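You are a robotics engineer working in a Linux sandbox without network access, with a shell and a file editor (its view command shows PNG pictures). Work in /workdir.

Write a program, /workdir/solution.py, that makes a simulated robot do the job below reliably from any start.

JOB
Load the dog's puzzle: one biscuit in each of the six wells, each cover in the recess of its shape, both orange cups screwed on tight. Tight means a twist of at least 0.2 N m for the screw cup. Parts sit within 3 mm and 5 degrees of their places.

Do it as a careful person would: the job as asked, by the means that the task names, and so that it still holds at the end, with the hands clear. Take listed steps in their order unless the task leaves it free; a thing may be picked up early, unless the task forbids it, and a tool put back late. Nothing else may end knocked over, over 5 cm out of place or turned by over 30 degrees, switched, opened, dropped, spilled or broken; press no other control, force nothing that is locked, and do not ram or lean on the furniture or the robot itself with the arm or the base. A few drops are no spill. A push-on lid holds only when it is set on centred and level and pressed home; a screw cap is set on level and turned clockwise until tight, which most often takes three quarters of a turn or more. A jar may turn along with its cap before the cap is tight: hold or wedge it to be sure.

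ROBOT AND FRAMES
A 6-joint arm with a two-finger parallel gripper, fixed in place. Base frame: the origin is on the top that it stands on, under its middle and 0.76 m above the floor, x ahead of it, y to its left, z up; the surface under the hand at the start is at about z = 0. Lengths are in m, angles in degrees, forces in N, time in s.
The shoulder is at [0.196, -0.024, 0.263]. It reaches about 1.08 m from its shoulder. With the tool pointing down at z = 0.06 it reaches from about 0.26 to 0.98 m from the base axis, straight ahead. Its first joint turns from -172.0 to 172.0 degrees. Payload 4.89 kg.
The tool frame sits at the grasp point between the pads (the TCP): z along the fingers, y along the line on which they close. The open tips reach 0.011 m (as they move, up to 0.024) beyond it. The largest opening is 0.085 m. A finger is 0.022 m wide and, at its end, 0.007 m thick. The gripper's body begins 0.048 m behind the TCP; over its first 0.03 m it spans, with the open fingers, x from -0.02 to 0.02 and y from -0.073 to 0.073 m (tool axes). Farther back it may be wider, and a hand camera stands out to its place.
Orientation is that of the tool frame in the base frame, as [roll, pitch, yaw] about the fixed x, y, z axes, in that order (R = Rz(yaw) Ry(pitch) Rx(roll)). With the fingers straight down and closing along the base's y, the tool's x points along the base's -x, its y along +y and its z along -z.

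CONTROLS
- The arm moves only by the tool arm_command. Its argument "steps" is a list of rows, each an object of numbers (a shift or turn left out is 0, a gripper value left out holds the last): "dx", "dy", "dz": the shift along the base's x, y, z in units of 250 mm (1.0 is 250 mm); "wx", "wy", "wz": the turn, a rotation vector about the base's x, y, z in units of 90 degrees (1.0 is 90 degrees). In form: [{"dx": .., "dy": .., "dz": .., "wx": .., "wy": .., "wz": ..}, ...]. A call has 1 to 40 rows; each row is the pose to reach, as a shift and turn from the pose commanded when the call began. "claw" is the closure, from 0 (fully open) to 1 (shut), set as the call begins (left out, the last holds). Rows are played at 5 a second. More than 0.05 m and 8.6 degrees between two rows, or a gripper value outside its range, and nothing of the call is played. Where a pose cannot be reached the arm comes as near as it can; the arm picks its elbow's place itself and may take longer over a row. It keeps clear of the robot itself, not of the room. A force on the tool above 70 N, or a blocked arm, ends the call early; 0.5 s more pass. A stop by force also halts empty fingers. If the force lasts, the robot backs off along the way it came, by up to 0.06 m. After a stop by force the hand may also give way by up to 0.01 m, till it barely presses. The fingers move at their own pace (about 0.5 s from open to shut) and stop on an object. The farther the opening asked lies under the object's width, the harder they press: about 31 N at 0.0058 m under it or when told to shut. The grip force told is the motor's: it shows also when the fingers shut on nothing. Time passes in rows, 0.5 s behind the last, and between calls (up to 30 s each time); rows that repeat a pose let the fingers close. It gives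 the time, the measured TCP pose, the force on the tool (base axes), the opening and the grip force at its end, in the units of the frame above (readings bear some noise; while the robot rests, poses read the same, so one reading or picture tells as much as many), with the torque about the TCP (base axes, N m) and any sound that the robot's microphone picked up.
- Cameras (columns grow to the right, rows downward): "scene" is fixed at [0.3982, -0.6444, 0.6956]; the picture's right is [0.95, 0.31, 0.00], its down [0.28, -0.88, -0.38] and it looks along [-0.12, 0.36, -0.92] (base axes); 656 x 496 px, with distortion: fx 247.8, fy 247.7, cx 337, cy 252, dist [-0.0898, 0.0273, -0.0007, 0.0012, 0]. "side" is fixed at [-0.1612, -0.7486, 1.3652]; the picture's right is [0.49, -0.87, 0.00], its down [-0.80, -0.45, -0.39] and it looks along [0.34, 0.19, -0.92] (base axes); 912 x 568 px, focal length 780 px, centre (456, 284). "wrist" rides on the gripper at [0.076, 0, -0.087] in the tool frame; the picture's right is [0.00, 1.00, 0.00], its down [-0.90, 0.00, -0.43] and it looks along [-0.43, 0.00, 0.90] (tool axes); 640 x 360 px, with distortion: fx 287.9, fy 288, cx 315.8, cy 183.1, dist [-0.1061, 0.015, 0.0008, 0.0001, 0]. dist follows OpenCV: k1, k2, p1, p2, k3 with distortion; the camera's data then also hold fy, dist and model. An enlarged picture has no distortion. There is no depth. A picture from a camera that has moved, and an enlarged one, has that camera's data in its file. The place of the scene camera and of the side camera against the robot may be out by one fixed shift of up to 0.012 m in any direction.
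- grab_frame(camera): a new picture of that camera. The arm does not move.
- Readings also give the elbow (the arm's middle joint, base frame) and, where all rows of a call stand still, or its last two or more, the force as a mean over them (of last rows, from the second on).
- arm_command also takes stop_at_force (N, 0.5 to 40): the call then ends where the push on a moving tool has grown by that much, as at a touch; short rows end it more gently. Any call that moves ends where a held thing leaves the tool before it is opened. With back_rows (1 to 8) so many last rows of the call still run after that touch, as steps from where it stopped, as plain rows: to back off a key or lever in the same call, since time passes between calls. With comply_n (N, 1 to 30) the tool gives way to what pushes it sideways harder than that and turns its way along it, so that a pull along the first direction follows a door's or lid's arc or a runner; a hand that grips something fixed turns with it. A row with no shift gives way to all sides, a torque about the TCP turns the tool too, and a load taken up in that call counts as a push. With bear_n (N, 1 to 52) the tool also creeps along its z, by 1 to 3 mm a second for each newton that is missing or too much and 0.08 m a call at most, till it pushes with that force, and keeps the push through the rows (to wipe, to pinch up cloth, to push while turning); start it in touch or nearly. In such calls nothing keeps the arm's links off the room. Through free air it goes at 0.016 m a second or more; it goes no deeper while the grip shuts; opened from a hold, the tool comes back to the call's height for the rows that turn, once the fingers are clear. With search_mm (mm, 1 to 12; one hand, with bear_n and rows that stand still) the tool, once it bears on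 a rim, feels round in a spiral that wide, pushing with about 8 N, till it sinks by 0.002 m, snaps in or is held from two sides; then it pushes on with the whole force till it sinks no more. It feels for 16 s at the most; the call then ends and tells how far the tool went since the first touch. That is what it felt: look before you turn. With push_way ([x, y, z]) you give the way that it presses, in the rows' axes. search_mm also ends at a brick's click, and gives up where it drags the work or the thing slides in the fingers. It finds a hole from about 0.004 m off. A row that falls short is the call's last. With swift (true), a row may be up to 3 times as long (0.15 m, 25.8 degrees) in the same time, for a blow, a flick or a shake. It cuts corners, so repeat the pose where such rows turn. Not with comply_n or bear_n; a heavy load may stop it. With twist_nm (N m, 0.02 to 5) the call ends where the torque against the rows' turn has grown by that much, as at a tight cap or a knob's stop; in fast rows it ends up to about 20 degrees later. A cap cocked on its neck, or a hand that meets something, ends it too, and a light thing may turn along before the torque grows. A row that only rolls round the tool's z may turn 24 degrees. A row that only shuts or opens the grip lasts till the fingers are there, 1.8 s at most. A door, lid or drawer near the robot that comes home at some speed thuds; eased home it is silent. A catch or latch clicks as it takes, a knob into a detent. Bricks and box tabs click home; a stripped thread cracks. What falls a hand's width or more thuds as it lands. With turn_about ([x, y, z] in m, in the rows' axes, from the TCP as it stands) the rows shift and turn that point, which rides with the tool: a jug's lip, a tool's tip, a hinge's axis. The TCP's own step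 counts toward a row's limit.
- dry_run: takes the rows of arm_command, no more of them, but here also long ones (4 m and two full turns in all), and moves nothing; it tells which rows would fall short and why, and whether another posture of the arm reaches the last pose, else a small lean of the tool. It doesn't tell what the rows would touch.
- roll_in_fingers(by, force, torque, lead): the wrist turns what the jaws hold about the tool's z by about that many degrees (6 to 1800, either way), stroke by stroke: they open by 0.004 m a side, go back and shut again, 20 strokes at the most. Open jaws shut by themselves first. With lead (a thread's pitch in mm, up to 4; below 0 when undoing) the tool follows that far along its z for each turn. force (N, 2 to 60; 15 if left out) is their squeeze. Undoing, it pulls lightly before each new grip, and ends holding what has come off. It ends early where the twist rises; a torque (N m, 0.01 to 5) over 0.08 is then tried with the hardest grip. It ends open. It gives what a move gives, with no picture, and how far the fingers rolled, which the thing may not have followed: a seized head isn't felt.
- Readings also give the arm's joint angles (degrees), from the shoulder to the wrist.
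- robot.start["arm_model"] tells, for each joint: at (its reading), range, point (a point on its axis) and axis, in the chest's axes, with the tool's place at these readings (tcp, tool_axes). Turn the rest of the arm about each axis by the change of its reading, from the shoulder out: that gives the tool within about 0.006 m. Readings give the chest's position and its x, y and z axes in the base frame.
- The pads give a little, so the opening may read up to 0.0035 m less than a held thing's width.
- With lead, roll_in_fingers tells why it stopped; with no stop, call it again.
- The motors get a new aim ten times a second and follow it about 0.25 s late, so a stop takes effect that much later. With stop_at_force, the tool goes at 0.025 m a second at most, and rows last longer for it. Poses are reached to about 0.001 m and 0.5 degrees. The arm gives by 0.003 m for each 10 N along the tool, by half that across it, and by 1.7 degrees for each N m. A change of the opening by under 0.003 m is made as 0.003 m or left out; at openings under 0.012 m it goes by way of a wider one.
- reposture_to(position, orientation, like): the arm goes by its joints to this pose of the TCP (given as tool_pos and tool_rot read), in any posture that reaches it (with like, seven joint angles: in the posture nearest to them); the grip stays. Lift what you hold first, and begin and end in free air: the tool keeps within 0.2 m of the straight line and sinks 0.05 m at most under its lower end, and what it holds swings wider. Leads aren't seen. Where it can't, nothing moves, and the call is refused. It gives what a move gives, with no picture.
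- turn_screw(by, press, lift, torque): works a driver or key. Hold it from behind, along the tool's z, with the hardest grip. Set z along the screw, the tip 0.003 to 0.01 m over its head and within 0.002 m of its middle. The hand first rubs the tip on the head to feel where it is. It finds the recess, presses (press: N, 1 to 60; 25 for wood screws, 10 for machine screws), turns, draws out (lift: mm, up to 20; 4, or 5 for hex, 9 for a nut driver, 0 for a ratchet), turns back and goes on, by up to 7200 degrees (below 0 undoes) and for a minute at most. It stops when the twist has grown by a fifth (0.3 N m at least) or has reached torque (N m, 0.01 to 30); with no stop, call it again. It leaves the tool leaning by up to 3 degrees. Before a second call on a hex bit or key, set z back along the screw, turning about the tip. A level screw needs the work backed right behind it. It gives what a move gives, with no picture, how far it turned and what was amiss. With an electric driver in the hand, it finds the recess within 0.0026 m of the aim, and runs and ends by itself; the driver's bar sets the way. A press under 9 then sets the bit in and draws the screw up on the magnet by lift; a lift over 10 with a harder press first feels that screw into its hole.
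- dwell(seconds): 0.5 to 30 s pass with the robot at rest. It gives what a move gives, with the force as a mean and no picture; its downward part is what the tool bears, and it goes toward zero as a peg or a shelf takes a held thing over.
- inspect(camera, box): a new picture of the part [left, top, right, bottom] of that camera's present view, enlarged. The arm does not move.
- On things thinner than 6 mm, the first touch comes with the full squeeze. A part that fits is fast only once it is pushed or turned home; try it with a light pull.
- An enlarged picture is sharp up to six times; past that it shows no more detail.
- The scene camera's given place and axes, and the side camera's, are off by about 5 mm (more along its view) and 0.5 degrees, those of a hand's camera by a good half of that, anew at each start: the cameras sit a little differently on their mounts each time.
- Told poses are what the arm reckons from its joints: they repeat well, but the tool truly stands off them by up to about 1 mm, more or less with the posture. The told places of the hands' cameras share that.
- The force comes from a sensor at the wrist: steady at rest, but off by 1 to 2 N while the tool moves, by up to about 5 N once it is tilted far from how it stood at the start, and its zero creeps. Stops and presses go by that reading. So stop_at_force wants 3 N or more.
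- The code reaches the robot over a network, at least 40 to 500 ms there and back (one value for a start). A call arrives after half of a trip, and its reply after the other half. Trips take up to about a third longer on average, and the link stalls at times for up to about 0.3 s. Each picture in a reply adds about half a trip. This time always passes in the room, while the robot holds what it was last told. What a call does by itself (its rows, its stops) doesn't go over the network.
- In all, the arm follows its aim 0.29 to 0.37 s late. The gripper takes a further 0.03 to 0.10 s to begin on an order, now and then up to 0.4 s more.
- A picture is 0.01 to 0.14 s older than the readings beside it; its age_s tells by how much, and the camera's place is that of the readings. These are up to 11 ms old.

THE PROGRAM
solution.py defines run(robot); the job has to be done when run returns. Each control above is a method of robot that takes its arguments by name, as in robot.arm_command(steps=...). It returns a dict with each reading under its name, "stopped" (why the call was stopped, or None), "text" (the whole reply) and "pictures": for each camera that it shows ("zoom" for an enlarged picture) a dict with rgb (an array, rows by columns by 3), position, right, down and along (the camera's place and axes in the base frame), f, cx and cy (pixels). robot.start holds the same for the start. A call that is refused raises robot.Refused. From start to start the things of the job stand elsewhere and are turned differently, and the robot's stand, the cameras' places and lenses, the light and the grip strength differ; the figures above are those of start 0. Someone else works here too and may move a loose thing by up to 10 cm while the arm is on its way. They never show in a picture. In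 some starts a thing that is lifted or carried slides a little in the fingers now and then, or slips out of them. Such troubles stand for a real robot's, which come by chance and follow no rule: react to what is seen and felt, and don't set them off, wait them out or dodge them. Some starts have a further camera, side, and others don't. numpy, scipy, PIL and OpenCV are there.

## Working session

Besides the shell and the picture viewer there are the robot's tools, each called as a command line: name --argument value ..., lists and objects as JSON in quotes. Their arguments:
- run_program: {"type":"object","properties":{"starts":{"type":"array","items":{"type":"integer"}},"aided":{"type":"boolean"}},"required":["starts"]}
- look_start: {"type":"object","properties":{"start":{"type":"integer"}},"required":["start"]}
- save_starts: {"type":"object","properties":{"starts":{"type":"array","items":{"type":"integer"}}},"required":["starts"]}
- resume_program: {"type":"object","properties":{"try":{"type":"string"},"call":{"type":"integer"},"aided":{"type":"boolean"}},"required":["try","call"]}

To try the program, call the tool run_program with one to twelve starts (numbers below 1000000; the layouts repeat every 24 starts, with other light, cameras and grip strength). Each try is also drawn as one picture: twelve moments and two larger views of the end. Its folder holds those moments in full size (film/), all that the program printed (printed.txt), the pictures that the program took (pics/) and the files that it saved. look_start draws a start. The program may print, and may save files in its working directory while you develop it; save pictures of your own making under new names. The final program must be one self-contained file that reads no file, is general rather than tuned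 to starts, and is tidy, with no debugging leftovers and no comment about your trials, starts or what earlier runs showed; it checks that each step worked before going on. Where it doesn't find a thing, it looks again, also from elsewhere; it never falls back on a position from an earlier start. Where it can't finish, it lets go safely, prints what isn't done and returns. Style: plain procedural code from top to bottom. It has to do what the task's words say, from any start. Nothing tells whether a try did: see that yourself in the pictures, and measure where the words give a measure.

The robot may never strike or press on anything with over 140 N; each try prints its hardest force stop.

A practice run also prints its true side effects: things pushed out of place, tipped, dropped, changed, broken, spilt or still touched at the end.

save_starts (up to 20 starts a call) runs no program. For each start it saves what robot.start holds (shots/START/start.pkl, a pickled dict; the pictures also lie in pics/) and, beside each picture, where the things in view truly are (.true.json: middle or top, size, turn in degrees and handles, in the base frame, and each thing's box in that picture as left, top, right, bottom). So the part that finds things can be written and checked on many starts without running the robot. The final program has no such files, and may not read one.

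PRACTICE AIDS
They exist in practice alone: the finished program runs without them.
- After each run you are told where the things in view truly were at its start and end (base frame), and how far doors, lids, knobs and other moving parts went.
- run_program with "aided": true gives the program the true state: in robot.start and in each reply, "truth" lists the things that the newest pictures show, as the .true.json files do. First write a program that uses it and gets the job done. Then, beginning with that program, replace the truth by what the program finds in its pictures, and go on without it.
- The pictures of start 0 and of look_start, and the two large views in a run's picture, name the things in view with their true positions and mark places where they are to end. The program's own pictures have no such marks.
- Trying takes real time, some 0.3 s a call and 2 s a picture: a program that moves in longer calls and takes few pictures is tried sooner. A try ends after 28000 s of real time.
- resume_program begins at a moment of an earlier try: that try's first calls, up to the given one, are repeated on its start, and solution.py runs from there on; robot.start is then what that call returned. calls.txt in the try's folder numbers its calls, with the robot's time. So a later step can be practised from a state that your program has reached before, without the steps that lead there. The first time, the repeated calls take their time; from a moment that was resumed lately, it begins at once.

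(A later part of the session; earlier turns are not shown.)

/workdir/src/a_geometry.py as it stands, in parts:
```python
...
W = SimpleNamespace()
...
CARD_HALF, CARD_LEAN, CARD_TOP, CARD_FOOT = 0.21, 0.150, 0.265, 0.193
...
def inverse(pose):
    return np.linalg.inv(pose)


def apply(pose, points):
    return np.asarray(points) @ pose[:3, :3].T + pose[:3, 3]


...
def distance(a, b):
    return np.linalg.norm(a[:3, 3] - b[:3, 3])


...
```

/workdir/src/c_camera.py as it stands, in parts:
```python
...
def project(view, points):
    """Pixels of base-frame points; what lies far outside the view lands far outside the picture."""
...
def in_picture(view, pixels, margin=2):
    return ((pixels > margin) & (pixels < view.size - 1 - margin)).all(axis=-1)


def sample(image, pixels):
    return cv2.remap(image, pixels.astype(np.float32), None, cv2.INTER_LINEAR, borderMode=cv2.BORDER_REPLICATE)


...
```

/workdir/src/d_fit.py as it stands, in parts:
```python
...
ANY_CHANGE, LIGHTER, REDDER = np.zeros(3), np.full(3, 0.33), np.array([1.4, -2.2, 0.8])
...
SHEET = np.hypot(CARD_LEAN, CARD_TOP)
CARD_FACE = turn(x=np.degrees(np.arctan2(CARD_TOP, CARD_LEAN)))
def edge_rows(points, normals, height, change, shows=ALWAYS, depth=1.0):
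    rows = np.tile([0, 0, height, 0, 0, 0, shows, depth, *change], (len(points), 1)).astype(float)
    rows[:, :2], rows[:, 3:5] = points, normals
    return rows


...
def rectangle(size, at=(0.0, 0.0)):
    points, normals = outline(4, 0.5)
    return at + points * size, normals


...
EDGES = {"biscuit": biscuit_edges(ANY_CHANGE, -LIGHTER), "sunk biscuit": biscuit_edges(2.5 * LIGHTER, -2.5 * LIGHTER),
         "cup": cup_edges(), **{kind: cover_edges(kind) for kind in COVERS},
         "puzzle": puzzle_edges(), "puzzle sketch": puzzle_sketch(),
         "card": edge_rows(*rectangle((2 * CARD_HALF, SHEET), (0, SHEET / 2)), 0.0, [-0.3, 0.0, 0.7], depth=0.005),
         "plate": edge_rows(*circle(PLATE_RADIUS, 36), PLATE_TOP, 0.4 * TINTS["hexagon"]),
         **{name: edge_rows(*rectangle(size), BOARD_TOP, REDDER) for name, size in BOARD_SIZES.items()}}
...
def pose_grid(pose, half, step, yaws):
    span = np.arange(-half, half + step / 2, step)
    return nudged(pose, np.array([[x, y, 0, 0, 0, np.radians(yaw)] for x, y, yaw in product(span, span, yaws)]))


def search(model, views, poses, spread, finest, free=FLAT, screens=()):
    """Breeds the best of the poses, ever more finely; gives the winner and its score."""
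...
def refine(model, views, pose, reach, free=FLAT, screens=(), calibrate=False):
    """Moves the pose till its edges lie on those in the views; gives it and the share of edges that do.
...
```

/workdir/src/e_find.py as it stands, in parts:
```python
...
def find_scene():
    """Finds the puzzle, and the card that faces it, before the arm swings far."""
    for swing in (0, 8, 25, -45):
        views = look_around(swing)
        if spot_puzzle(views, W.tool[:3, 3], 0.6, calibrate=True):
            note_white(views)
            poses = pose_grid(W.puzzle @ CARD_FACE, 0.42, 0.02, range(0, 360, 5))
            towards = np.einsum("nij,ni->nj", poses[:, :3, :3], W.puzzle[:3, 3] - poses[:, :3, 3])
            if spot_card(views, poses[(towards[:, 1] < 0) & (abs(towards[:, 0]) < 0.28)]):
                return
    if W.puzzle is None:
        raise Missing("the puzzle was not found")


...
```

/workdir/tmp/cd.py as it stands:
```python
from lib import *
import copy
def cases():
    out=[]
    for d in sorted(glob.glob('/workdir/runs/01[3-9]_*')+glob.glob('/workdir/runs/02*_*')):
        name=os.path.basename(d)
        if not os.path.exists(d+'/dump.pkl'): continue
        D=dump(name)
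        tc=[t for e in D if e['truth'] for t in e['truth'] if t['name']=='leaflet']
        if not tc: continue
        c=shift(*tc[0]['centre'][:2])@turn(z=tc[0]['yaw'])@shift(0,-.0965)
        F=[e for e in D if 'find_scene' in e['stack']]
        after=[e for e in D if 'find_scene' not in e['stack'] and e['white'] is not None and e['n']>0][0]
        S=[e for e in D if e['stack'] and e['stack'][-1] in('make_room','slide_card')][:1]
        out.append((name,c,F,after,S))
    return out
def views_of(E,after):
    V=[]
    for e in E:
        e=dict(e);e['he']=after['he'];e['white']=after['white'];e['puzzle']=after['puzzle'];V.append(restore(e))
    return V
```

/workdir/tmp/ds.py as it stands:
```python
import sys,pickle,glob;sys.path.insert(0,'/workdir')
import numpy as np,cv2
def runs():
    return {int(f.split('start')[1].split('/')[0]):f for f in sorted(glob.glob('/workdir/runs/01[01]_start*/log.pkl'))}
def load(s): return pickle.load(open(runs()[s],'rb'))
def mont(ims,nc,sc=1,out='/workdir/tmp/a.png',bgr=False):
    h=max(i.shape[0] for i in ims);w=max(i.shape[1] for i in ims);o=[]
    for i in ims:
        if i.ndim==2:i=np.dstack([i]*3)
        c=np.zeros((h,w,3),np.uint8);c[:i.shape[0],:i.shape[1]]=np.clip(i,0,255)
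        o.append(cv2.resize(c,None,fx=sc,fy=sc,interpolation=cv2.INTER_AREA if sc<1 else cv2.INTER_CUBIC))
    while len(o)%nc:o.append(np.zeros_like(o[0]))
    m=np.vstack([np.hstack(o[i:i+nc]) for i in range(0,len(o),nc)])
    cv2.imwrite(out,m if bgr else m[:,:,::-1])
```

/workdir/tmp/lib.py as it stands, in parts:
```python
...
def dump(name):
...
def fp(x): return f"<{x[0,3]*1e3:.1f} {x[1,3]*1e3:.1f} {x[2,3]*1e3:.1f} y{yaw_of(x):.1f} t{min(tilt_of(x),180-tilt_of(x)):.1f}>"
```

View /workdir/tmp/a.png

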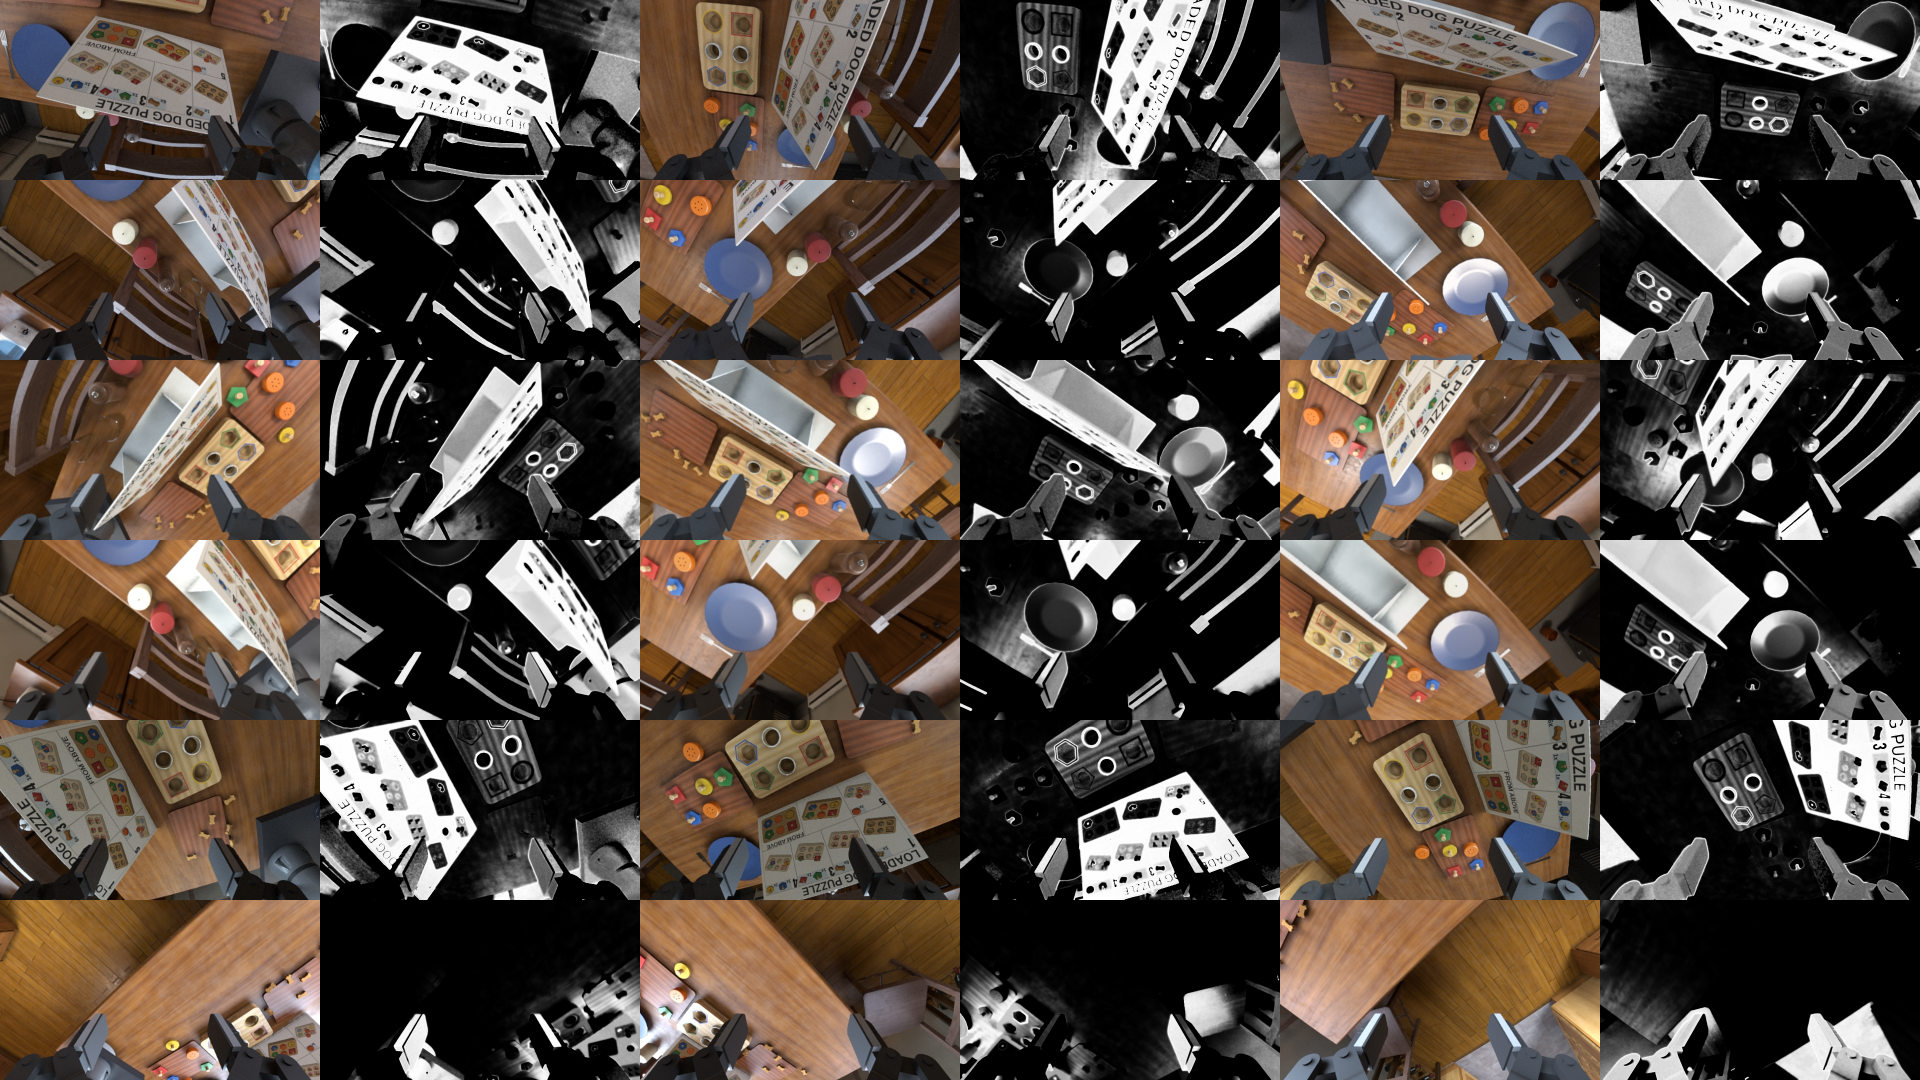

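```bash
cd /workdir/tmp; cat > t12.py <<'E'
from cd import *
def card_edges(foot=True,n=1):
    sheet=edge_rows(*rectangle((2*CARD_HALF,SHEET),(0,SHEET/2)),0.0,LIGHTER,depth=0.004)
    sheet[:,:3],sheet[:,3:6]=apply(CARD_FACE,sheet[:,:3]),apply(CARD_FACE,sheet[:,3:6])
    ft=edge_rows(*rectangle((2*CARD_HALF,CARD_FOOT),(0,CARD_FOOT/2)),0.002,LIGHTER)[9:]
    return np.vstack([sheet,ft]) if foot else sheet
def paper(v,mode):
    r,g,b=np.moveaxis(v.image-W.white,2,0)
    ch=np.hypot(r-g,g-b)
    if mode==0: p=0.6*np.exp(-(ch/0.3)**2)*np.clip((g+1.4)/0.6,0,1)
    if mode==1: p=0.3*np.minimum(g,0)-np.minimum(ch,0.6)
    if mode==2: p=0.5*np.exp(-(ch/0.35)**2+np.minimum(g+0.5,0))
    return SimpleNamespace(**{**vars(v),'image':np.dstack([p]*3).astype(np.float32)})
import sys
EDGES['card']=card_edges()
for name,c,F,after,S in cases():
    sets=[F[i:i+4] for i in range(0,len(F),4)]+([S] if S else [])
    for k,E in enumerate(sets):
        V=views_of(E,after); line_=f'{name} {k} n{len(E)}'
        for mode in (0,1,2):
            P=[paper(v,mode) for v in V]
            poses=pose_grid(W.puzzle,0.42,0.02,range(0,360,5))
            tw=np.einsum("nij,ni->nj",poses[:,:3,:3],W.puzzle[:3,3]-poses[:,:3,3])
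            poses=poses[(tw[:,1]<-0.08)&(abs(tw[:,0])<0.28)]
            pose,sc=search('card',P,poses,0.015,0.002)
            far=poses[(np.linalg.norm(poses[:,:2,3]-c[:2,3],axis=1)>0.1)|(poses[:,:2,0]@c[:2,0]<0.9)]
            p2,s2=search('card',P,far,0.015,0.002)
            if distance(p2,c)<0.03: s2=-1
            line_+=f' | {sc:.2f} ({s2:.2f}) {fp(inverse(c)@pose)[:-6]}'
        print(line_,flush=True)
E
time python t12.py
```

```text
013_start33 0 n4 | 0.42 (0.24) <-1.9 -2.0 0.0 y0.4 | 0.45 (0.26) <-1.8 -1.6 0.0 y0.3 | 0.39 (0.22) <-1.5 -2.1 0.0 y0.4
013_start33 1 n1 | 0.00 (0.00) <32.1 -444.6 0.0 y-145.0 | 0.00 (0.00) <32.1 -444.6 0.0 y-145.0 | 0.00 (0.00) <32.1 -444.6 0.0 y-145.0
014_start48 0 n4 | 0.39 (0.28) <-5.2 -0.1 0.0 y-0.2 | 0.42 (0.27) <-4.7 -0.2 0.0 y-0.3 | 0.36 (0.23) <-4.2 -0.1 0.0 y-0.0
014_start49 0 n4 | 0.38 (0.21) <-4.7 0.0 0.0 y-0.6 | 0.42 (0.24) <-2.6 0.6 0.0 y-0.2 | 0.34 (0.19) <-4.8 -0.5 0.0 y-0.6
014_start49 1 n1 | 0.00 (0.00) <316.4 -558.6 0.0 y-134.7 | 0.35 (0.00) <-4.3 2.1 0.0 y-0.6 | 0.00 (0.00) <316.4 -558.6 0.0 y-134.7
014_start50 0 n4 | 0.46 (0.28) <4.0 -0.7 0.0 y-0.4 | 0.50 (0.30) <3.8 -1.6 0.0 y0.0 | 0.42 (0.25) <4.2 -1.1 0.0 y-0.3
014_start51 0 n4 | 0.41 (0.14) <-1.8 -0.3 0.0 y0.2 | 0.41 (0.14) <-1.8 -0.2 0.0 y0.2 | 0.37 (0.08) <-2.5 -0.3 0.0 y0.1
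015_start52 0 n4 | 0.40 (0.28) <3.7 5.1 0.0 y1.3 | 0.42 (0.42) <3.1 4.7 0.0 y1.3 | 0.37 (0.23) <3.7 5.4 0.0 y1.3
015_start53 0 n4 | 0.48 (0.15) <-3.1 -1.3 0.0 y-0.2 | 0.50 (0.15) <-2.3 -1.3 0.0 y-0.1 | 0.43 (0.12) <-2.8 -1.4 0.0 y-0.1
015_start54 0 n4 | 0.30 (0.14) <2.5 1.5 0.0 y0.2 | 0.37 (0.20) <3.6 1.3 0.0 y0.3 | 0.27 (0.22) <3.3 2.4 0.0 y-0.0
015_start54 1 n4 | 0.30 (0.16) <1.0 3.9 0.0 y-0.0 | 0.35 (0.16) <1.5 1.0 0.0 y0.1 | 0.28 (0.32) <1.4 4.3 0.0 y-0.0
015_start54 2 n4 | 0.58 (0.27) <-0.4 5.8 0.0 y0.2 | 0.63 (0.32) <-0.6 5.4 0.0 y0.1 | 0.53 (0.24) <-0.8 5.9 0.0 y0.0
015_start54 3 n4 | 0.26 (0.26) <19.6 -694.5 0.0 y-176.8 | 0.26 (0.26) <63.6 -692.4 0.0 y-176.7 | 0.25 (0.25) <15.2 -693.5 0.0 y-178.2
015_start54 4 n1 | 0.00 (0.00) <247.8 -483.3 0.0 y-119.4 | 0.33 (0.25) <0.4 -1.5 0.0 y-0.1 | 0.21 (0.21) <-111.8 208.7 0.0 y42.6
015_start58 0 n4 | 0.45 (0.23) <0.2 0.7 0.0 y-0.4 | 0.47 (0.29) <1.4 1.3 0.0 y-0.4 | 0.41 (-1.00) <-0.1 0.9 0.0 y-0.7
015_start58 1 n4 | 0.49 (-1.00) <-0.8 3.1 0.0 y-0.7 | 0.51 (-1.00) <-0.3 3.1 0.0 y-0.6 | 0.46 (-1.00) <-0.6 3.1 0.0 y-0.8
015_start58 2 n4 | 0.54 (-1.00) <-3.0 7.8 0.0 y-1.0 | 0.55 (-1.00) <-3.6 7.1 0.0 y-0.7 | 0.51 (-1.00) <-2.8 7.8 0.0 y-0.8
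015_start58 3 n4 | 0.42 (0.21) <1.6 -0.3 0.0 y-0.1 | 0.43 (0.15) <1.1 -0.4 0.0 y-0.2 | 0.37 (0.08) <2.3 -0.2 0.0 y0.1
015_start58 4 n1 | 0.38 (0.24) <-4.0 -0.6 0.0 y-0.8 | 0.38 (0.23) <-4.8 0.3 0.0 y-1.0 | 0.33 (0.21) <-1.7 -0.8 0.0 y-0.5
015_start60 0 n4 | 0.39 (0.27) <0.3 -2.9 0.0 y0.6 | 0.40 (0.23) <1.5 -2.7 0.0 y0.9 | 0.36 (0.25) <0.9 -2.9 0.0 y0.7
015_start60 1 n1 | 0.00 (0.00) <250.2 -609.7 0.0 y-143.0 | 0.35 (0.00) <0.6 -0.2 0.0 y0.3 | 0.00 (0.00) <250.2 -609.7 0.0 y-138.0
015_start72 0 n4 | 0.44 (0.23) <-0.5 -1.0 0.0 y0.3 | 0.43 (0.25) <-0.5 -0.6 0.0 y0.2 | 0.39 (0.21) <-0.4 -0.9 0.0 y0.3
015_start74 0 n4 | 0.08 (0.13) <403.6 120.1 0.0 y-6.0 | 0.40 (0.40) <346.3 -41.2 0.0 y-92.6 | 0.08 (0.09) <419.0 94.3 0.0 y0.3
015_start74 1 n4 | 0.08 (0.10) <370.8 -65.7 0.0 y-13.1 | 0.47 (0.47) <337.5 -42.9 0.0 y-91.9 | 0.28 (0.28) <336.7 -42.9 0.0 y-91.8
015_start74 2 n4 | 0.07 (0.07) <22.8 62.1 0.0 y31.9 | 0.25 (0.25) <251.0 -437.5 0.0 y-91.4 | 0.06 (0.06) <22.6 61.0 0.0 y31.9
015_start74 3 n4 | 0.35 (0.35) <-148.5 -1.0 0.0 y-0.3 | 0.35 (0.35) <-147.6 0.8 0.0 y-0.4 | 0.33 (0.33) <-148.3 0.0 0.0 y-0.3
015_start75 0 n4 | 0.38 (0.14) <-1.7 -1.5 0.0 y-0.0 | 0.41 (0.20) <-1.1 -0.9 0.0 y-0.0 | 0.34 (0.15) <-1.3 -1.9 0.0 y-0.0
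real	4m39.950s
user	4m44.750s
sys	0m8.933s
```

```bash
cd /workdir/tmp; cat > t12.py <<'E'
from cd import *
def card_edges():
    sheet=edge_rows(*rectangle((2*CARD_HALF,SHEET),(0,SHEET/2)),0.0,0.6*LIGHTER,depth=0.004)
    sheet[:,:3],sheet[:,3:6]=apply(CARD_FACE,sheet[:,:3]),apply(CARD_FACE,sheet[:,3:6])
    ft=edge_rows(*rectangle((2*CARD_HALF,CARD_FOOT),(0,CARD_FOOT/2)),0.002,0.6*LIGHTER)[9:]
    return np.vstack([sheet,ft])
SKIN=np.array([[x,*(s*np.array(e))] for x in np.linspace(-.19,.19,7) for s in (.15,.4,.65,.9) for e in ((CARD_LEAN,CARD_TOP),(CARD_FOOT,0))])
def paper(v):
    r,g,b=np.moveaxis(v.image-W.white,2,0)
    p=np.exp(-((r-g)**2+(g-b)**2)/0.09)*np.clip((g+1.4)/0.6,0,1)
    return SimpleNamespace(**{**vars(v),'image':np.dstack([p]*3).astype(np.float32)})
def share(poses,views):
    pts=SKIN@poses[:,:3,:3].transpose(0,2,1)+poses[:,None,:3,3]
    tot=cnt=0
    for v in views:
        px=project(v,pts); seen=in_picture(v,px)
        tot=tot+(sample(v.image,px)[...,0]*seen).sum(1);cnt=cnt+seen.sum(1)
    return tot/(cnt+8),cnt/len(SKIN)
EDGES['card']=card_edges()
for name,c,F,after,S in cases():
    sets=[F[i:i+4] for i in range(0,len(F),4)]+([S] if S else [])
    for k,E in enumerate(sets):
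        V=views_of(E,after); line_=f'{name} {k} n{len(E)}'
        P=[paper(v) for v in V]
        poses=pose_grid(W.puzzle,0.42,0.02,range(0,360,5))
        tw=np.einsum("nij,ni->nj",poses[:,:3,:3],W.puzzle[:3,3]-poses[:,:3,3])
        poses=poses[(tw[:,1]<-0.08)&(abs(tw[:,0])<0.28)]
        far=poses[(np.linalg.norm(poses[:,:2,3]-c[:2,3],axis=1)>0.1)|(poses[:,:2,0]@c[:2,0]<0.9)]
        for ps in (poses,far):
            sh,_=share(ps,P)
            pose,sc=search('card',P,ps[np.argsort(-sh)[:200]],0.015,0.002)
            pose,hit=refine('card',P,pose,0.004)
            a,b=share(pose[None],P)
            line_+=f' | e{sc:.2f} h{hit:.2f} p{a[0]:.2f} c{b[0]:.1f} {fp(inverse(c)@pose)[:-6]:28s}'
        print(line_,len(poses),flush=True)
E
time python t12.py
```

```text
Traceback (most recent call last):
  File "/workdir/tmp/t12.py", line 30, in <module>
    sh,_=share(ps,P)
         ~~~~~^^^^^^
  File "/workdir/tmp/t12.py", line 17, in share
    tot=tot+(sample(v.image,px)[...,0]*seen).sum(1);cnt=cnt+seen.sum(1)
             ~~~~~~^^^^^^^^^^^^
  File "sol", line 468, in sample
cv2.error: OpenCV(4.12.0) /io/opencv/modules/imgproc/src/imgwarp.cpp:1713: error: (-215:Assertion failed) dst.cols < SHRT_MAX && dst.rows < SHRT_MAX && src.cols < SHRT_MAX && src.rows < SHRT_MAX in function 'remap'


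real	0m1.095s
user	0m1.054s
sys	0m0.235s
```

```bash
cd /workdir/tmp; sed -i 's/pose_grid(W.puzzle,0.42,0.02,range(0,360,5))/pose_grid(W.puzzle,0.40,0.025,range(0,360,6))/' t12.py; time python t12.py
```

```text
013_start33 0 n4 | e0.13 h0.18 p0.85 c2.4 <38.9 145.9 0.0 y-14.2       | e0.15 h0.26 p0.83 c2.4 <61.8 104.6 0.0 y-1.2        18928
013_start33 1 n1 | e0.31 h0.46 p0.72 c1.0 <-1.6 -1.3 0.0 y0.5          | e0.18 h0.33 p0.60 c1.0 <-149.7 -2.4 0.0 y0.3        18928
014_start48 0 n4 | e0.23 h0.28 p0.73 c1.8 <96.6 188.6 0.0 y-41.6       | e0.22 h0.31 p0.73 c1.7 <103.9 197.3 0.0 y-42.0      18936
014_start49 0 n4 | e0.38 h0.53 p0.76 c3.6 <-3.3 -0.4 0.0 y-0.4         | e0.17 h0.27 p0.65 c3.4 <-151.4 0.8 0.0 y-0.5        18928
014_start49 1 n1 | e0.30 h0.45 p0.74 c1.0 <-8.1 1.8 0.0 y-1.4          | e0.16 h0.20 p0.62 c0.9 <-135.0 104.1 0.0 y-25.0     18928
014_start50 0 n4 | e0.28 h0.35 p0.82 c0.8 <50.2 162.9 0.0 y0.5         | e0.28 h0.35 p0.81 c0.8 <50.0 162.9 0.0 y0.5         18936
014_start51 0 n4 | e0.13 h0.17 p0.70 c3.2 <-8.5 87.9 0.0 y30.0         | e0.13 h0.14 p0.69 c3.2 <-11.2 86.8 0.0 y29.6        18900
015_start52 0 n4 | e0.40 h0.41 p0.83 c3.1 <3.0 4.8 0.0 y0.7            | e0.19 h0.19 p0.57 c0.5 <-15.3 -629.8 0.0 y-173.7    18948
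015_start53 0 n4 | e0.48 h0.58 p0.74 c3.0 <-2.0 -1.3 0.0 y-0.1         | e0.14 h0.20 p0.75 c3.0 <-17.5 129.0 0.0 y47.2       18940
015_start54 0 n4 | e0.30 h0.33 p0.81 c3.5 <3.3 3.5 0.0 y-0.1           | e0.18 h0.24 p0.72 c3.2 <188.1 3.0 0.0 y-0.1         18908
015_start54 1 n4 | e0.30 h0.36 p0.80 c3.2 <2.8 3.8 0.0 y-0.1           | e0.16 h0.29 p0.55 c0.8 <-428.4 -78.2 0.0 y91.7      18908
015_start54 2 n4 | e0.58 h0.67 p0.71 c2.5 <-2.8 5.9 0.0 y-0.3          | e0.37 h0.42 p0.69 c2.1 <-20.2 -9.9 0.0 y90.1        18908
015_start54 3 n4 | e0.34 h0.47 p0.77 c3.5 <3.2 -1.3 0.0 y0.2           | e0.26 h0.22 p0.67 c0.4 <108.6 -690.8 0.0 y-178.9    18908
015_start54 4 n1 | e0.29 h0.37 p0.73 c1.0 <1.4 -2.2 0.0 y0.0           | e0.19 h0.22 p0.66 c1.0 <87.2 37.4 0.0 y-0.1         18908
015_start58 0 n4 | e0.46 h0.45 p0.86 c2.9 <0.2 2.6 0.0 y-0.7           | e0.16 h0.17 p0.82 c2.5 <-128.7 4.2 0.0 y-0.6        18928
015_start58 1 n4 | e0.49 h0.53 p0.89 c2.8 <-0.3 3.6 0.0 y-0.7          | e0.18 h0.20 p0.83 c2.5 <-126.7 5.6 0.0 y-0.8        18928
015_start58 2 n4 | e0.54 h0.59 p0.82 c2.1 <-2.7 7.1 0.0 y-0.7          | e0.40 h0.41 p0.82 c1.4 <-21.9 -9.9 0.0 y88.7        18928
015_start58 3 n4 | e0.42 h0.55 p0.78 c3.1 <0.9 -0.2 0.0 y-0.2          | e0.16 h0.19 p0.66 c3.0 <27.5 36.5 0.0 y24.9         18928
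015_start58 4 n1 | e0.38 h0.47 p0.77 c1.0 <-4.4 1.7 0.0 y-0.8          | e0.16 h0.21 p0.71 c1.0 <195.6 1.4 0.0 y1.3          18928
015_start60 0 n4 | e0.21 h0.22 p0.81 c2.1 <92.6 134.6 0.0 y-0.5        | e0.21 h0.22 p0.81 c2.1 <92.6 134.7 0.0 y-0.5        18932
015_start60 1 n1 | e0.32 h0.51 p0.70 c1.0 <-0.5 -2.1 0.0 y0.4          | e0.18 h0.22 p0.58 c1.0 <-142.1 33.7 0.0 y0.8        18932
015_start72 0 n4 | e0.13 h0.23 p0.80 c2.5 <83.4 102.9 0.0 y0.1         | e0.15 h0.21 p0.79 c2.4 <44.2 122.7 0.0 y-11.6       18940
015_start74 0 n4 | e0.20 h0.29 p0.54 c1.2 <253.3 -37.4 0.0 y-92.8      | e0.20 h0.29 p0.54 c1.2 <253.4 -37.3 0.0 y-92.9      18936
015_start74 1 n4 | e0.26 h0.37 p0.59 c0.8 <247.8 -40.0 0.0 y-91.6      | e0.26 h0.37 p0.59 c0.8 <248.0 -39.9 0.0 y-91.7      18936
015_start74 2 n4 | e0.19 h0.21 p0.64 c0.5 <521.4 -258.1 0.0 y-64.0     | e0.19 h0.22 p0.64 c0.5 <521.8 -257.4 0.0 y-64.3     18936
015_start74 3 n4 | e0.35 h0.43 p0.45 c0.8 <-147.9 -0.9 0.0 y-0.6       | e0.35 h0.43 p0.45 c0.8 <-147.9 -0.9 0.0 y-0.6       18936
015_start75 0 n4 | e0.38 h0.51 p0.77 c3.4 <-1.9 -2.0 0.0 y-0.0         | e0.12 h0.13 p0.77 c3.1 <3.0 89.3 0.0 y30.8          18912
real	0m25.620s
user	0m25.430s
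sys	0m1.452s
```

```bash
cd /workdir/tmp; sed -i 's/ps\[np.argsort(-sh)\[:200\]\]/ps[sh>0.72*sh.max()]/' t12.py; time python t12.py
```

```text
013_start33 0 n4 | e0.42 h0.46 p0.69 c2.7 <-2.4 -1.7 0.0 y0.4          | e0.24 h0.28 p0.60 c2.4 <-152.3 -2.9 0.0 y0.4        18928
013_start33 1 n1 | e0.31 h0.47 p0.72 c1.0 <-1.6 -1.3 0.0 y0.5          | e0.23 h0.29 p0.47 c0.7 <53.5 143.2 0.0 y-41.8       18928
014_start48 0 n4 | e0.39 h0.46 p0.63 c2.5 <-3.1 0.6 0.0 y0.1           | e0.20 h0.24 p0.56 c2.5 <-102.3 0.4 0.0 y0.0         18936
014_start49 0 n4 | e0.38 h0.53 p0.76 c3.6 <-3.2 -0.4 0.0 y-0.4         | e0.18 h0.28 p0.65 c3.2 <191.1 -1.6 0.0 y-0.3        18928
014_start49 1 n1 | e0.30 h0.47 p0.74 c1.0 <-5.5 0.5 0.0 y-0.8          | e0.15 h0.27 p0.64 c1.0 <-146.0 4.4 0.0 y-0.2        18928
014_start50 0 n4 | e0.28 h0.35 p0.81 c0.8 <49.8 162.9 0.0 y0.5         | e0.28 h0.35 p0.81 c0.8 <49.9 162.9 0.0 y0.5         18936
014_start51 0 n4 | e0.41 h0.54 p0.69 c3.4 <-1.7 -1.0 0.0 y-0.1         | e0.20 h0.30 p0.59 c3.5 <-105.2 -1.2 0.0 y0.1        18900
015_start52 0 n4 | e0.40 h0.41 p0.83 c3.1 <3.0 4.8 0.0 y0.7            | e0.19 h0.19 p0.57 c0.6 <28.4 -625.1 0.0 y-173.8     18948
015_start53 0 n4 | e0.48 h0.58 p0.74 c3.0 <-2.0 -1.3 0.0 y-0.1         | e0.15 h0.21 p0.77 c2.9 <-14.4 82.7 0.0 y27.8        18940
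015_start54 0 n4 | e0.30 h0.33 p0.81 c3.5 <3.3 3.5 0.0 y-0.1           | e0.20 h0.24 p0.75 c3.5 <98.0 3.2 0.0 y-0.1          18908
015_start54 1 n4 | e0.30 h0.36 p0.80 c3.2 <2.8 3.8 0.0 y-0.1           | e0.16 h0.19 p0.54 c1.8 <402.1 80.7 0.0 y-69.5       18908
015_start54 2 n4 | e0.58 h0.67 p0.71 c2.5 <-2.7 5.9 0.0 y-0.3          | e0.37 h0.42 p0.69 c2.1 <-20.2 -9.9 0.0 y90.1        18908
015_start54 3 n4 | e0.26 h0.22 p0.68 c0.5 <63.5 -691.7 0.0 y-178.8     | e0.26 h0.22 p0.68 c0.5 <63.9 -691.7 0.0 y-178.9     18908
015_start54 4 n1 | e0.19 h0.22 p0.66 c1.0 <87.1 37.4 0.0 y-0.1         | e0.23 h0.24 p0.53 c0.8 <-56.1 140.7 0.0 y41.4       18908
015_start58 0 n4 | e0.45 h0.45 p0.86 c2.9 <0.2 2.6 0.0 y-0.7           | e0.23 h0.34 p0.58 c0.4 <-306.4 -148.5 0.0 y101.0    18928
015_start58 1 n4 | e0.49 h0.53 p0.89 c2.8 <-0.3 3.6 0.0 y-0.7          | e0.26 h0.31 p0.59 c2.1 <-20.5 -12.9 0.0 y89.2       18928
015_start58 2 n4 | e0.54 h0.59 p0.82 c2.1 <-2.7 7.1 0.0 y-0.7          | e0.40 h0.41 p0.82 c1.4 <-21.9 -9.9 0.0 y88.7        18928
015_start58 3 n4 | e0.42 h0.55 p0.78 c3.1 <0.9 -0.3 0.0 y-0.2          | e0.21 h0.36 p0.59 c0.6 <-325.2 -145.5 0.0 y91.2     18928
015_start58 4 n1 | e0.38 h0.46 p0.77 c1.0 <-4.4 1.7 0.0 y-0.8          | e0.24 h0.26 p0.51 c0.4 <-80.2 164.0 0.0 y52.6       18928
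015_start60 0 n4 | e0.39 h0.50 p0.61 c2.4 <0.9 -2.2 0.0 y0.5           | e0.20 h0.23 p0.70 c2.2 <24.6 101.0 0.0 y-35.0       18932
015_start60 1 n1 | e0.32 h0.51 p0.70 c1.0 <-0.5 -2.1 0.0 y0.4          | e0.17 h0.21 p0.51 c0.8 <38.8 104.9 0.0 y-36.7       18932
015_start72 0 n4 | e0.44 h0.51 p0.70 c2.9 <-1.6 -0.8 0.0 y0.1          | e0.29 h0.34 p0.67 c2.8 <68.9 -0.5 0.0 y0.1          18940
015_start74 0 n4 | e0.20 h0.29 p0.54 c1.2 <253.5 -37.3 0.0 y-92.9      | e0.20 h0.29 p0.54 c1.2 <253.4 -37.3 0.0 y-92.8      18936
015_start74 1 n4 | e0.26 h0.37 p0.59 c0.8 <248.0 -39.9 0.0 y-91.7      | e0.26 h0.37 p0.59 c0.8 <247.9 -39.9 0.0 y-91.6      18936
015_start74 2 n4 | e0.11 h0.14 p0.53 c1.3 <256.2 -347.6 0.0 y-88.5     | e0.11 h0.14 p0.53 c1.3 <256.1 -347.7 0.0 y-88.5     18936
015_start74 3 n4 | e0.35 h0.43 p0.45 c0.8 <-147.9 -0.9 0.0 y-0.6       | e0.35 h0.43 p0.45 c0.8 <-147.9 -0.9 0.0 y-0.6       18936
015_start75 0 n4 | e0.38 h0.51 p0.77 c3.4 <-1.9 -2.0 0.0 y-0.0         | e0.18 h0.28 p0.66 c3.4 <-102.8 -2.1 0.0 y0.1        18912
real	0m27.913s
user	0m27.970s
sys	0m1.366s
```

```bash
cd /workdir; grep -nE 'FAILED|!!|top_over|END|load_biscuit|holds_b|refine card' runs/015_start74/log.txt | cut -c1-220 | head -50
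```

```text
19:  refine card (<835.0 -495.8 0.0 y-179.0 t60.5>,0.4)
39: [142s #55] load_biscuit pentagon
74:  holds_biscuit pentagon True
75: [192s #80] load_biscuit hexagon
110:  holds_biscuit hexagon True
111: [240s #105] load_biscuit far neck
144:  holds_biscuit far neck False
145:  FAILED load_biscuit the biscuit does not lie in its well
146: [285s #130] load_biscuit far neck
150:  holds_biscuit far neck False
216:  holds_biscuit far neck True
217: [379s #182] load_biscuit near neck
221:  holds_biscuit near neck False
284:  holds_biscuit near neck True
285: [475s #232] load_biscuit square
289:  holds_biscuit square False
352:  holds_biscuit square True
353: [563s #281] load_biscuit round
357:  holds_biscuit round False
488:   FAILED take no loose biscuit was found
489: [829s #377] load_biscuit round
493:  holds_biscuit round False
610:   FAILED take no loose biscuit was found
642:  top_over square -0.8
672:  !! #510 arm_command tool_pos: [0.4931, -0.3949, 0.0667] mean force: [-3.91, 1.69, 5.41] moment: [0.08, -0.22, 0.0] opening: 0.0172 grasp_force: 21.7 the tool went since the first touch: [0.0003, 0.0003, -0.0055] st
675:  top_over pentagon -0.3
705:  !! #535 arm_command tool_pos: [0.4917, -0.3039, 0.0663] mean force: [-1.78, -0.21, 6.43] moment: [0.14, -0.17, 0.01] opening: 0.0172 grasp_force: 21.6 the tool went since the first touch: [-0.0014, 0.0005, -0.0002]
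708:  top_over hexagon -0.7
739:  !! #565 roll_in_fingers tool_pos: [0.5794, -0.3044, 0.063] mean force: [-1.03, -0.61, -0.15] moment: [0.08, -0.11, 0.0] opening: 0.072 grasp_force: 0.1 fingers rolled: 492.0 strokes: 5 stopped: the twist at the wri
753:  top_over near neck -0.5
814:  !! #627 roll_in_fingers tool_pos: [0.5791, -0.3938, 0.0661] mean force: [-1.4, -0.23, -0.33] moment: [0.01, -0.22, -0.02] opening: 0.0728 grasp_force: 0.1 fingers rolled: 371.0 strokes: 7 stopped: the twist at the 
817: END robot 1501.8 real 3081 cpu 161 calls 629 pics 181
```

```bash
cd /workdir; sed -n '111,216p' runs/015_start74/log.txt | cut -c1-250; echo ......; sed -n '353,400p' runs/015_start74/log.txt | cut -c1-250
```

```text
 [240s #105] load_biscuit far neck
  [240s #105] take biscuit
   [240s #105] survey [ 895.1 -363.    10. ] 0.2
    look_at True [-33.2   0.8   0.1 -14.8   2.5 170.6]
    note_parts bis(898,-363 0.72) bis(1050,-241 0.51) hex(174,-402 0.80) pen(367,-437 0.77) rou(332,-206 0.75) squ(174,-297 0.75) cup(374,-299 0.74) bis(797,-241 0.60) bis(752,-341 0.43) bis(770,-348 0.32)
    -> survey True
    search biscuit (v109) (<896.1 -364.2 10.0 y169.1 t6.7>,0.7088)
    refine biscuit (<894.8 -363.6 10.0 y169.0 t0.4>,0.8235)
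    refine biscuit (<894.8 -363.5 10.0 y169.0 t0.0>,0.8235)
   measure_part True
   approach (waist,<894.8 -363.5 36.4 y-11.0 t0.0>) [-32.    0.9   0.   -0.    0.  159. ]
    search biscuit (v109,v112) (<895.2 -364.0 9.9 y169.1 t2.6>,0.6529)
    refine biscuit (<894.8 -363.4 9.9 y169.0 t0.2>,0.9032)
    refine biscuit (<894.8 -363.5 10.0 y169.0 t0.0>,0.9032)
   measure_part True
   approach (waist,<894.8 -363.5 36.4 y-11.0 t0.0>) [-32.    0.9   0.    0.   -0.  159. ]
   feel_to False goal <894.8 -363.5 36.4 y-11.0 t0.0> at <894.8 -363.5 36.4 y-11.0 t0.0> F [-0.3, 0.8, -0.2]
   set_opening 0.0130 -> 0.0172 12.6N
  [264s #117] line_up fn
    refine biscuit (<0.3 -1.6 26.4 y179.3 t0.0>,0.7895)
    refine biscuit (<5.2 0.0 19.8 y171.6 t1.9>,0.3898)
    refine biscuit (<10.4 0.0 32.1 y-166.3 t56.0>,0.2857)
    refine biscuit (<-5.9 0.0 16.2 y166.8 t47.5>,0.4375)
    refine biscuit (<15.0 0.0 26.6 y177.5 t58.2>,0.4151)
   check_grip grip <0.3 -1.6 26.4 y179.3 t0.0> 0.0172 TRUE bone biscuit d[ 1.4 -0.4  0.2] tilt 0 yaw 151.0 est <579.6 -393.6 67.8 y150.8 t0.0>
    refine puzzle (<579.1 -349.6 -0.3 y179.9 t0.0>,0.8519)
    refine puzzle (<579.1 -349.6 -0.4 y179.9 t0.0>,0.8519)
   -> line_up <578.0 -395.8 67.4 y-30.1 t0.0>
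  feel_to False goal <578.0 -395.8 67.4 y-30.1 t0.0> at <578.0 -395.8 67.4 y-30.1 t0.0> F [-0.1, -0.1, -0.3]
  set_opening 0.0232 -> 0.0224 0.1N
   look_at True [-51.6   0.6   0.1 -14.5   3.7 166.1]
    refine puzzle (<579.0 -349.9 -0.4 y179.9 t0.0>,0.8452)
    refine puzzle (<578.8 -350.1 0.1 y179.9 t0.0>,0.8434)
  holds_biscuit far neck False
  FAILED load_biscuit the biscuit does not lie in its well
 [285s #130] load_biscuit far neck
   look_at True [-51.7   0.6   0.1 -14.5   3.7 166.1]
    refine puzzle (<578.8 -349.8 0.1 y179.9 t0.0>,0.8235)
    refine puzzle (<578.8 -349.9 0.3 y179.9 t0.0>,0.8235)
  holds_biscuit far neck False
  [287s #134] take biscuit
   [287s #134] survey [ 579.1 -394.6    0. ] 0.28
    look_at True [-51.6   0.6   0.2 -14.5   3.7 166.1]
    note_parts bis(755,-339 0.53) bis(803,-239 0.44) hex(174,-402 0.80) pen(367,-437 0.77) rou(332,-206 0.75) squ(174,-297 0.75) cup(374,-299 0.74) bis(1050,-241 0.51)
    -> survey True
   [292s #137] survey [ 754.7 -338.9    1.6] 0.2
    look_at True [-37.7   0.7   0.1 -14.7   3.  168.7]
    note_parts bis(754,-341 0.55) bis(802,-225 0.43) hex(174,-402 0.80) pen(367,-437 0.77) rou(332,-206 0.75) squ(174,-297 0.75) cup(374,-299 0.74) bis(1050,-241 0.51)
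    -> survey True
    search biscuit (v141) (<753.5 -341.7 6.5 y104.5 t32.9>,0.5424)
    refine biscuit (<752.9 -341.7 7.3 y104.7 t29.6>,0.8235)
   measure_part True
   approach (ends,<747.6 -338.8 33.4 y11.5 t21.5>) [-30.1   0.8   0.    8.3 -19.9 138.3]
    search biscuit (v141,v144) (<753.1 -341.7 6.5 y104.3 t31.2>,0.4052)
    refine biscuit (<752.7 -341.7 6.1 y104.8 t28.5>,0.9032)
   measure_part True
   approach (ends,<747.9 -339.2 32.3 y11.8 t22.0>) [-30.1   0.8   0.    9.6 -19.8 138.2]
   feel_to False goal <747.9 -339.2 32.3 y11.8 t22.0> at <747.9 -339.2 32.3 y11.8 t22.0> F [0.5, 0.3, -0.7]
   set_opening 0.0340 -> 0.0396 24.0N
  [318s #149] line_up fn
    refine biscuit (<13.1 0.3 23.4 y-89.9 t48.0>,0.1207)
    refine biscuit (<10.2 0.0 25.8 y-89.8 t47.6>,0.5517)
    refine biscuit (<18.2 0.0 19.8 y-102.1 t89.3>,0.2)
    refine biscuit (<16.1 0.0 21.4 y-98.2 t7.7>,0.4)
    refine biscuit (<5.5 0.0 30.3 y-90.6 t26.1>,0.386)
   check_grip grip <10.2 0.0 25.8 y-89.8 t47.6> 0.0392 TRUE bone biscuit d[ 4.1 -0.   1.3] tilt 8 yaw 90.0 est <532.7 -350.0 67.8 y90.1 t7.7>
    refine puzzle (<579.8 -350.3 0.3 y179.8 t0.0>,0.8252)
    refine puzzle (<579.2 -350.3 -0.4 y179.9 t0.0>,0.8447)
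   -> line_up <544.7 -350.2 61.0 y-0.1 t40.0>
  feel_to True goal <544.7 -350.2 61.0 y-0.1 t40.0> at <544.6 -349.9 63.3 y0.2 t40.0> F [-0.8, 0.2, 0.1]
  set_opening 0.0530 -> 0.0532 0.1N
  [333s #157] take biscuit
   [333s #157] survey [ 535.8 -349.9   37. ] 0.2
    look_at True [-52.6   0.5   0.1 -14.4   4.2 164.2]
    note_parts pen(367,-436 0.53) bis(537,-350 0.50) hex(174,-402 0.80) rou(332,-206 0.75) squ(174,-297 0.75) cup(374,-299 0.74) bis(1050,-241 0.51) bis(802,-225 0.43)
    -> survey True
    search biscuit (v161) (<536.8 -350.1 33.8 y90.4 t2.3>,0.4885)
    refine biscuit (<536.7 -349.4 33.6 y89.8 t3.6>,0.7941)
    refine biscuit (<537.1 -350.0 36.0 y89.9 t0.0>,0.7794)
   measure_part True
   approach (waist,<537.1 -350.0 62.4 y89.9 t0.0>) [-49.3   0.6   0.1  -0.    0.   40.8]
    search biscuit (v161,v164) (<536.8 -349.7 36.0 y90.0 t3.6>,0.4846)
    refine biscuit (<537.4 -349.9 35.9 y89.9 t0.9>,0.879)
    refine biscuit (<537.4 -350.0 36.0 y89.8 t0.0>,0.8871)
   measure_part True
   approach (waist,<537.4 -350.0 62.4 y89.8 t0.0>) [-49.3   0.6   0.1   0.   -0.   40.9]
   feel_to False goal <537.4 -350.0 62.4 y89.8 t0.0> at <537.4 -350.0 62.4 y89.8 t0.0> F [-0.3, 0.4, -0.2]
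   set_opening 0.0130 -> 0.0192 25.2N
  [359s #169] line_up fn
    refine biscuit (<0.1 0.4 26.4 y0.2 t0.0>,0.8)
    refine biscuit (<-3.4 0.0 30.4 y0.4 t3.5>,0.7931)
    refine biscuit (<-1.8 0.0 28.7 y1.1 t2.0>,0.7797)
    refine biscuit (<-3.0 0.0 29.9 y0.5 t3.1>,0.7931)
    refine biscuit (<-2.9 0.0 29.8 y0.7 t3.0>,0.7931)
   check_grip grip <0.1 0.4 26.4 y0.2 t0.0> 0.0192 TRUE bone biscuit d[0.4 1.3 0.9] tilt 1 yaw 90.0 est <579.6 -395.3 68.1 y89.9 t0.6>
    refine puzzle (<579.3 -350.5 -0.4 y179.9 t0.0>,0.8934)
    refine puzzle (<579.3 -350.3 0.1 y179.9 t0.0>,0.9008)
   -> line_up <578.8 -395.5 68.0 y89.9 t0.0>
  feel_to False goal <578.8 -395.5 68.0 y89.9 t0.0> at <578.8 -395.5 68.0 y89.9 t0.5> F [0.1, 0.5, -0.3]
  set_opening 0.0252 -> 0.0252 0.0N
   look_at True [-58.8   0.6   0.1   5.6  13.9  67.8]
    refine puzzle (<579.0 -350.3 0.1 y180.0 t0.0>,0.8763)
    refine puzzle (<579.0 -350.4 0.2 y-180.0 t0.0>,0.8763)
   search sunk biscuit (v181) (<580.0 -396.5 9.2 y-97.4 t0.0>,0.5688)
   refine sunk biscuit (<579.8 -396.6 9.2 y-97.0 t0.0>,0.7206)
  holds_biscuit far neck True
......
 [563s #281] load_biscuit round
   look_at True [-40.4   0.6   0.1 -14.6   3.5 166.8]
    refine puzzle (<578.8 -349.9 -0.2 y179.9 t0.0>,0.8737)
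    refine puzzle (<578.8 -349.9 -0.1 y179.9 t0.0>,0.8737)
  holds_biscuit round False
  [566s #285] take biscuit
   [566s #285] survey [ 248.9 -355.5    0. ] 0.36
    look_at True [-89.6   0.3   0.3 -13.4   6.9 153.2]
    note_parts hex(175,-402 0.80) squ(175,-297 0.74) cup(375,-297 0.73) rou(334,-210 0.72) pen(368,-436 0.70)
    -> survey True
   [574s #288] survey [ 908.8 -344.3    0. ] 0.36
    look_at True [-31.7   0.9   0.3 -14.8   2.5 170.7]
    note_parts bis(802,-252 0.32) hex(175,-402 0.80) squ(175,-297 0.74) cup(375,-297 0.73) rou(334,-210 0.72) pen(368,-436 0.70)
    -> survey True
   [589s #292] survey [ 801.8 -251.5   13.1] 0.2
    look_at True [-30.3   0.7   0.1 -14.7   3.  168.8]
    note_parts hex(175,-402 0.80) squ(175,-297 0.74) cup(375,-297 0.73) rou(334,-210 0.72) pen(368,-436 0.70)
    -> survey True
    search biscuit (v296) (<797.6 -249.2 18.1 y61.5 t18.1>,0.1173)
    refine biscuit (<798.1 -250.4 20.6 y62.0 t23.1>,0.2794)
   measure_part False
   [595s #296] survey [ 578.8 -349.9    0. ] 0.36
    look_at True [-49.2   0.6   0.3 -14.5   3.9 165.3]
    note_parts pen(367,-436 0.65) bis(583,-585 0.33) hex(175,-402 0.80) squ(175,-297 0.74) cup(375,-297 0.73) rou(334,-210 0.72)
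    -> survey True
   [603s #299] survey [ 582.9 -585.4    0.4] 0.2
    look_at True [-60.7   0.7   0.1 -14.7   3.2 137.9]
    note_parts hex(175,-402 0.80) squ(175,-297 0.74) cup(375,-297 0.73) rou(334,-210 0.72) pen(367,-436 0.65)
    -> survey True
    search biscuit (v303) (<589.9 -585.2 0.7 y84.2 t37.0>,0.1325)
    refine biscuit (<589.8 -584.9 0.8 y86.4 t38.1>,0.3235)
   measure_part False
   [610s #303] survey [ 275.5 -155.    -0. ] 0.36
    look_at True [-86.5   0.2   0.3  11.7   9.4  38.2]
    note_parts cup(375,-298 0.78) rou(331,-203 0.71) squ(175,-297 0.64) hex(175,-402 0.80) pen(367,-436 0.65)
    -> survey True
   [621s #306] survey [ 875.4 -144.8   -0. ] 0.36
    look_at True [-27.1   0.8   0.3   4.5  14.3  72.4]
    note_parts bis(801,-243 0.32) hex(175,-402 0.80) cup(375,-298 0.78) rou(331,-203 0.71) pen(367,-436 0.65) squ(175,-297 0.64)
    -> survey True
   [635s #310] survey [ 801.4 -243.     1.6] 0.2
    look_at True [-36.2   0.8   0.1   4.7  14.2  71.3]
    note_parts hex(175,-402 0.80) cup(375,-298 0.78) rou(331,-203 0.71) pen(367,-436 0.65) squ(175,-297 0.64)
    -> survey True
    search biscuit (v314) (<800.8 -242.4 0.4 y63.0 t41.6>,0.1189)
    refine biscuit (<801.8 -242.8 -1.0 y62.2 t35.7>,0.3235)
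   measure_part False
   [641s #314] survey [ 130.6 -457.5    0. ] 0.36
```

```bash
cd /workdir/tmp; cat > sh.py <<'E'
# sh.py run ncol scale n1 n2 ... (ranges a-b)
from lib import *
D=dump(sys.argv[1]); want=[]
for a in sys.argv[4:]:
    lo,hi=(a.split('-')*2)[:2] if '-' in a else (a,a)
    want+=[e for e in D if int(lo)<=e['n']<=int(hi) and 'file' in e]
ims=[]
for e in want:
    im=cv2.imread(e['file'])[:,:,::-1].copy(); im=cv2.resize(im,(640,360),interpolation=cv2.INTER_AREA)
    cv2.putText(im,f"{e['n']} {e['stack'][-1] if e['stack'] else ''}",(5,25),0,0.8,(255,255,0),2); ims.append(im)
mont(ims,int(sys.argv[2]),float(sys.argv[3]))
E
python sh.py 015_start74 3 0.9 118-141 292 296
```

```text
(no output)
```

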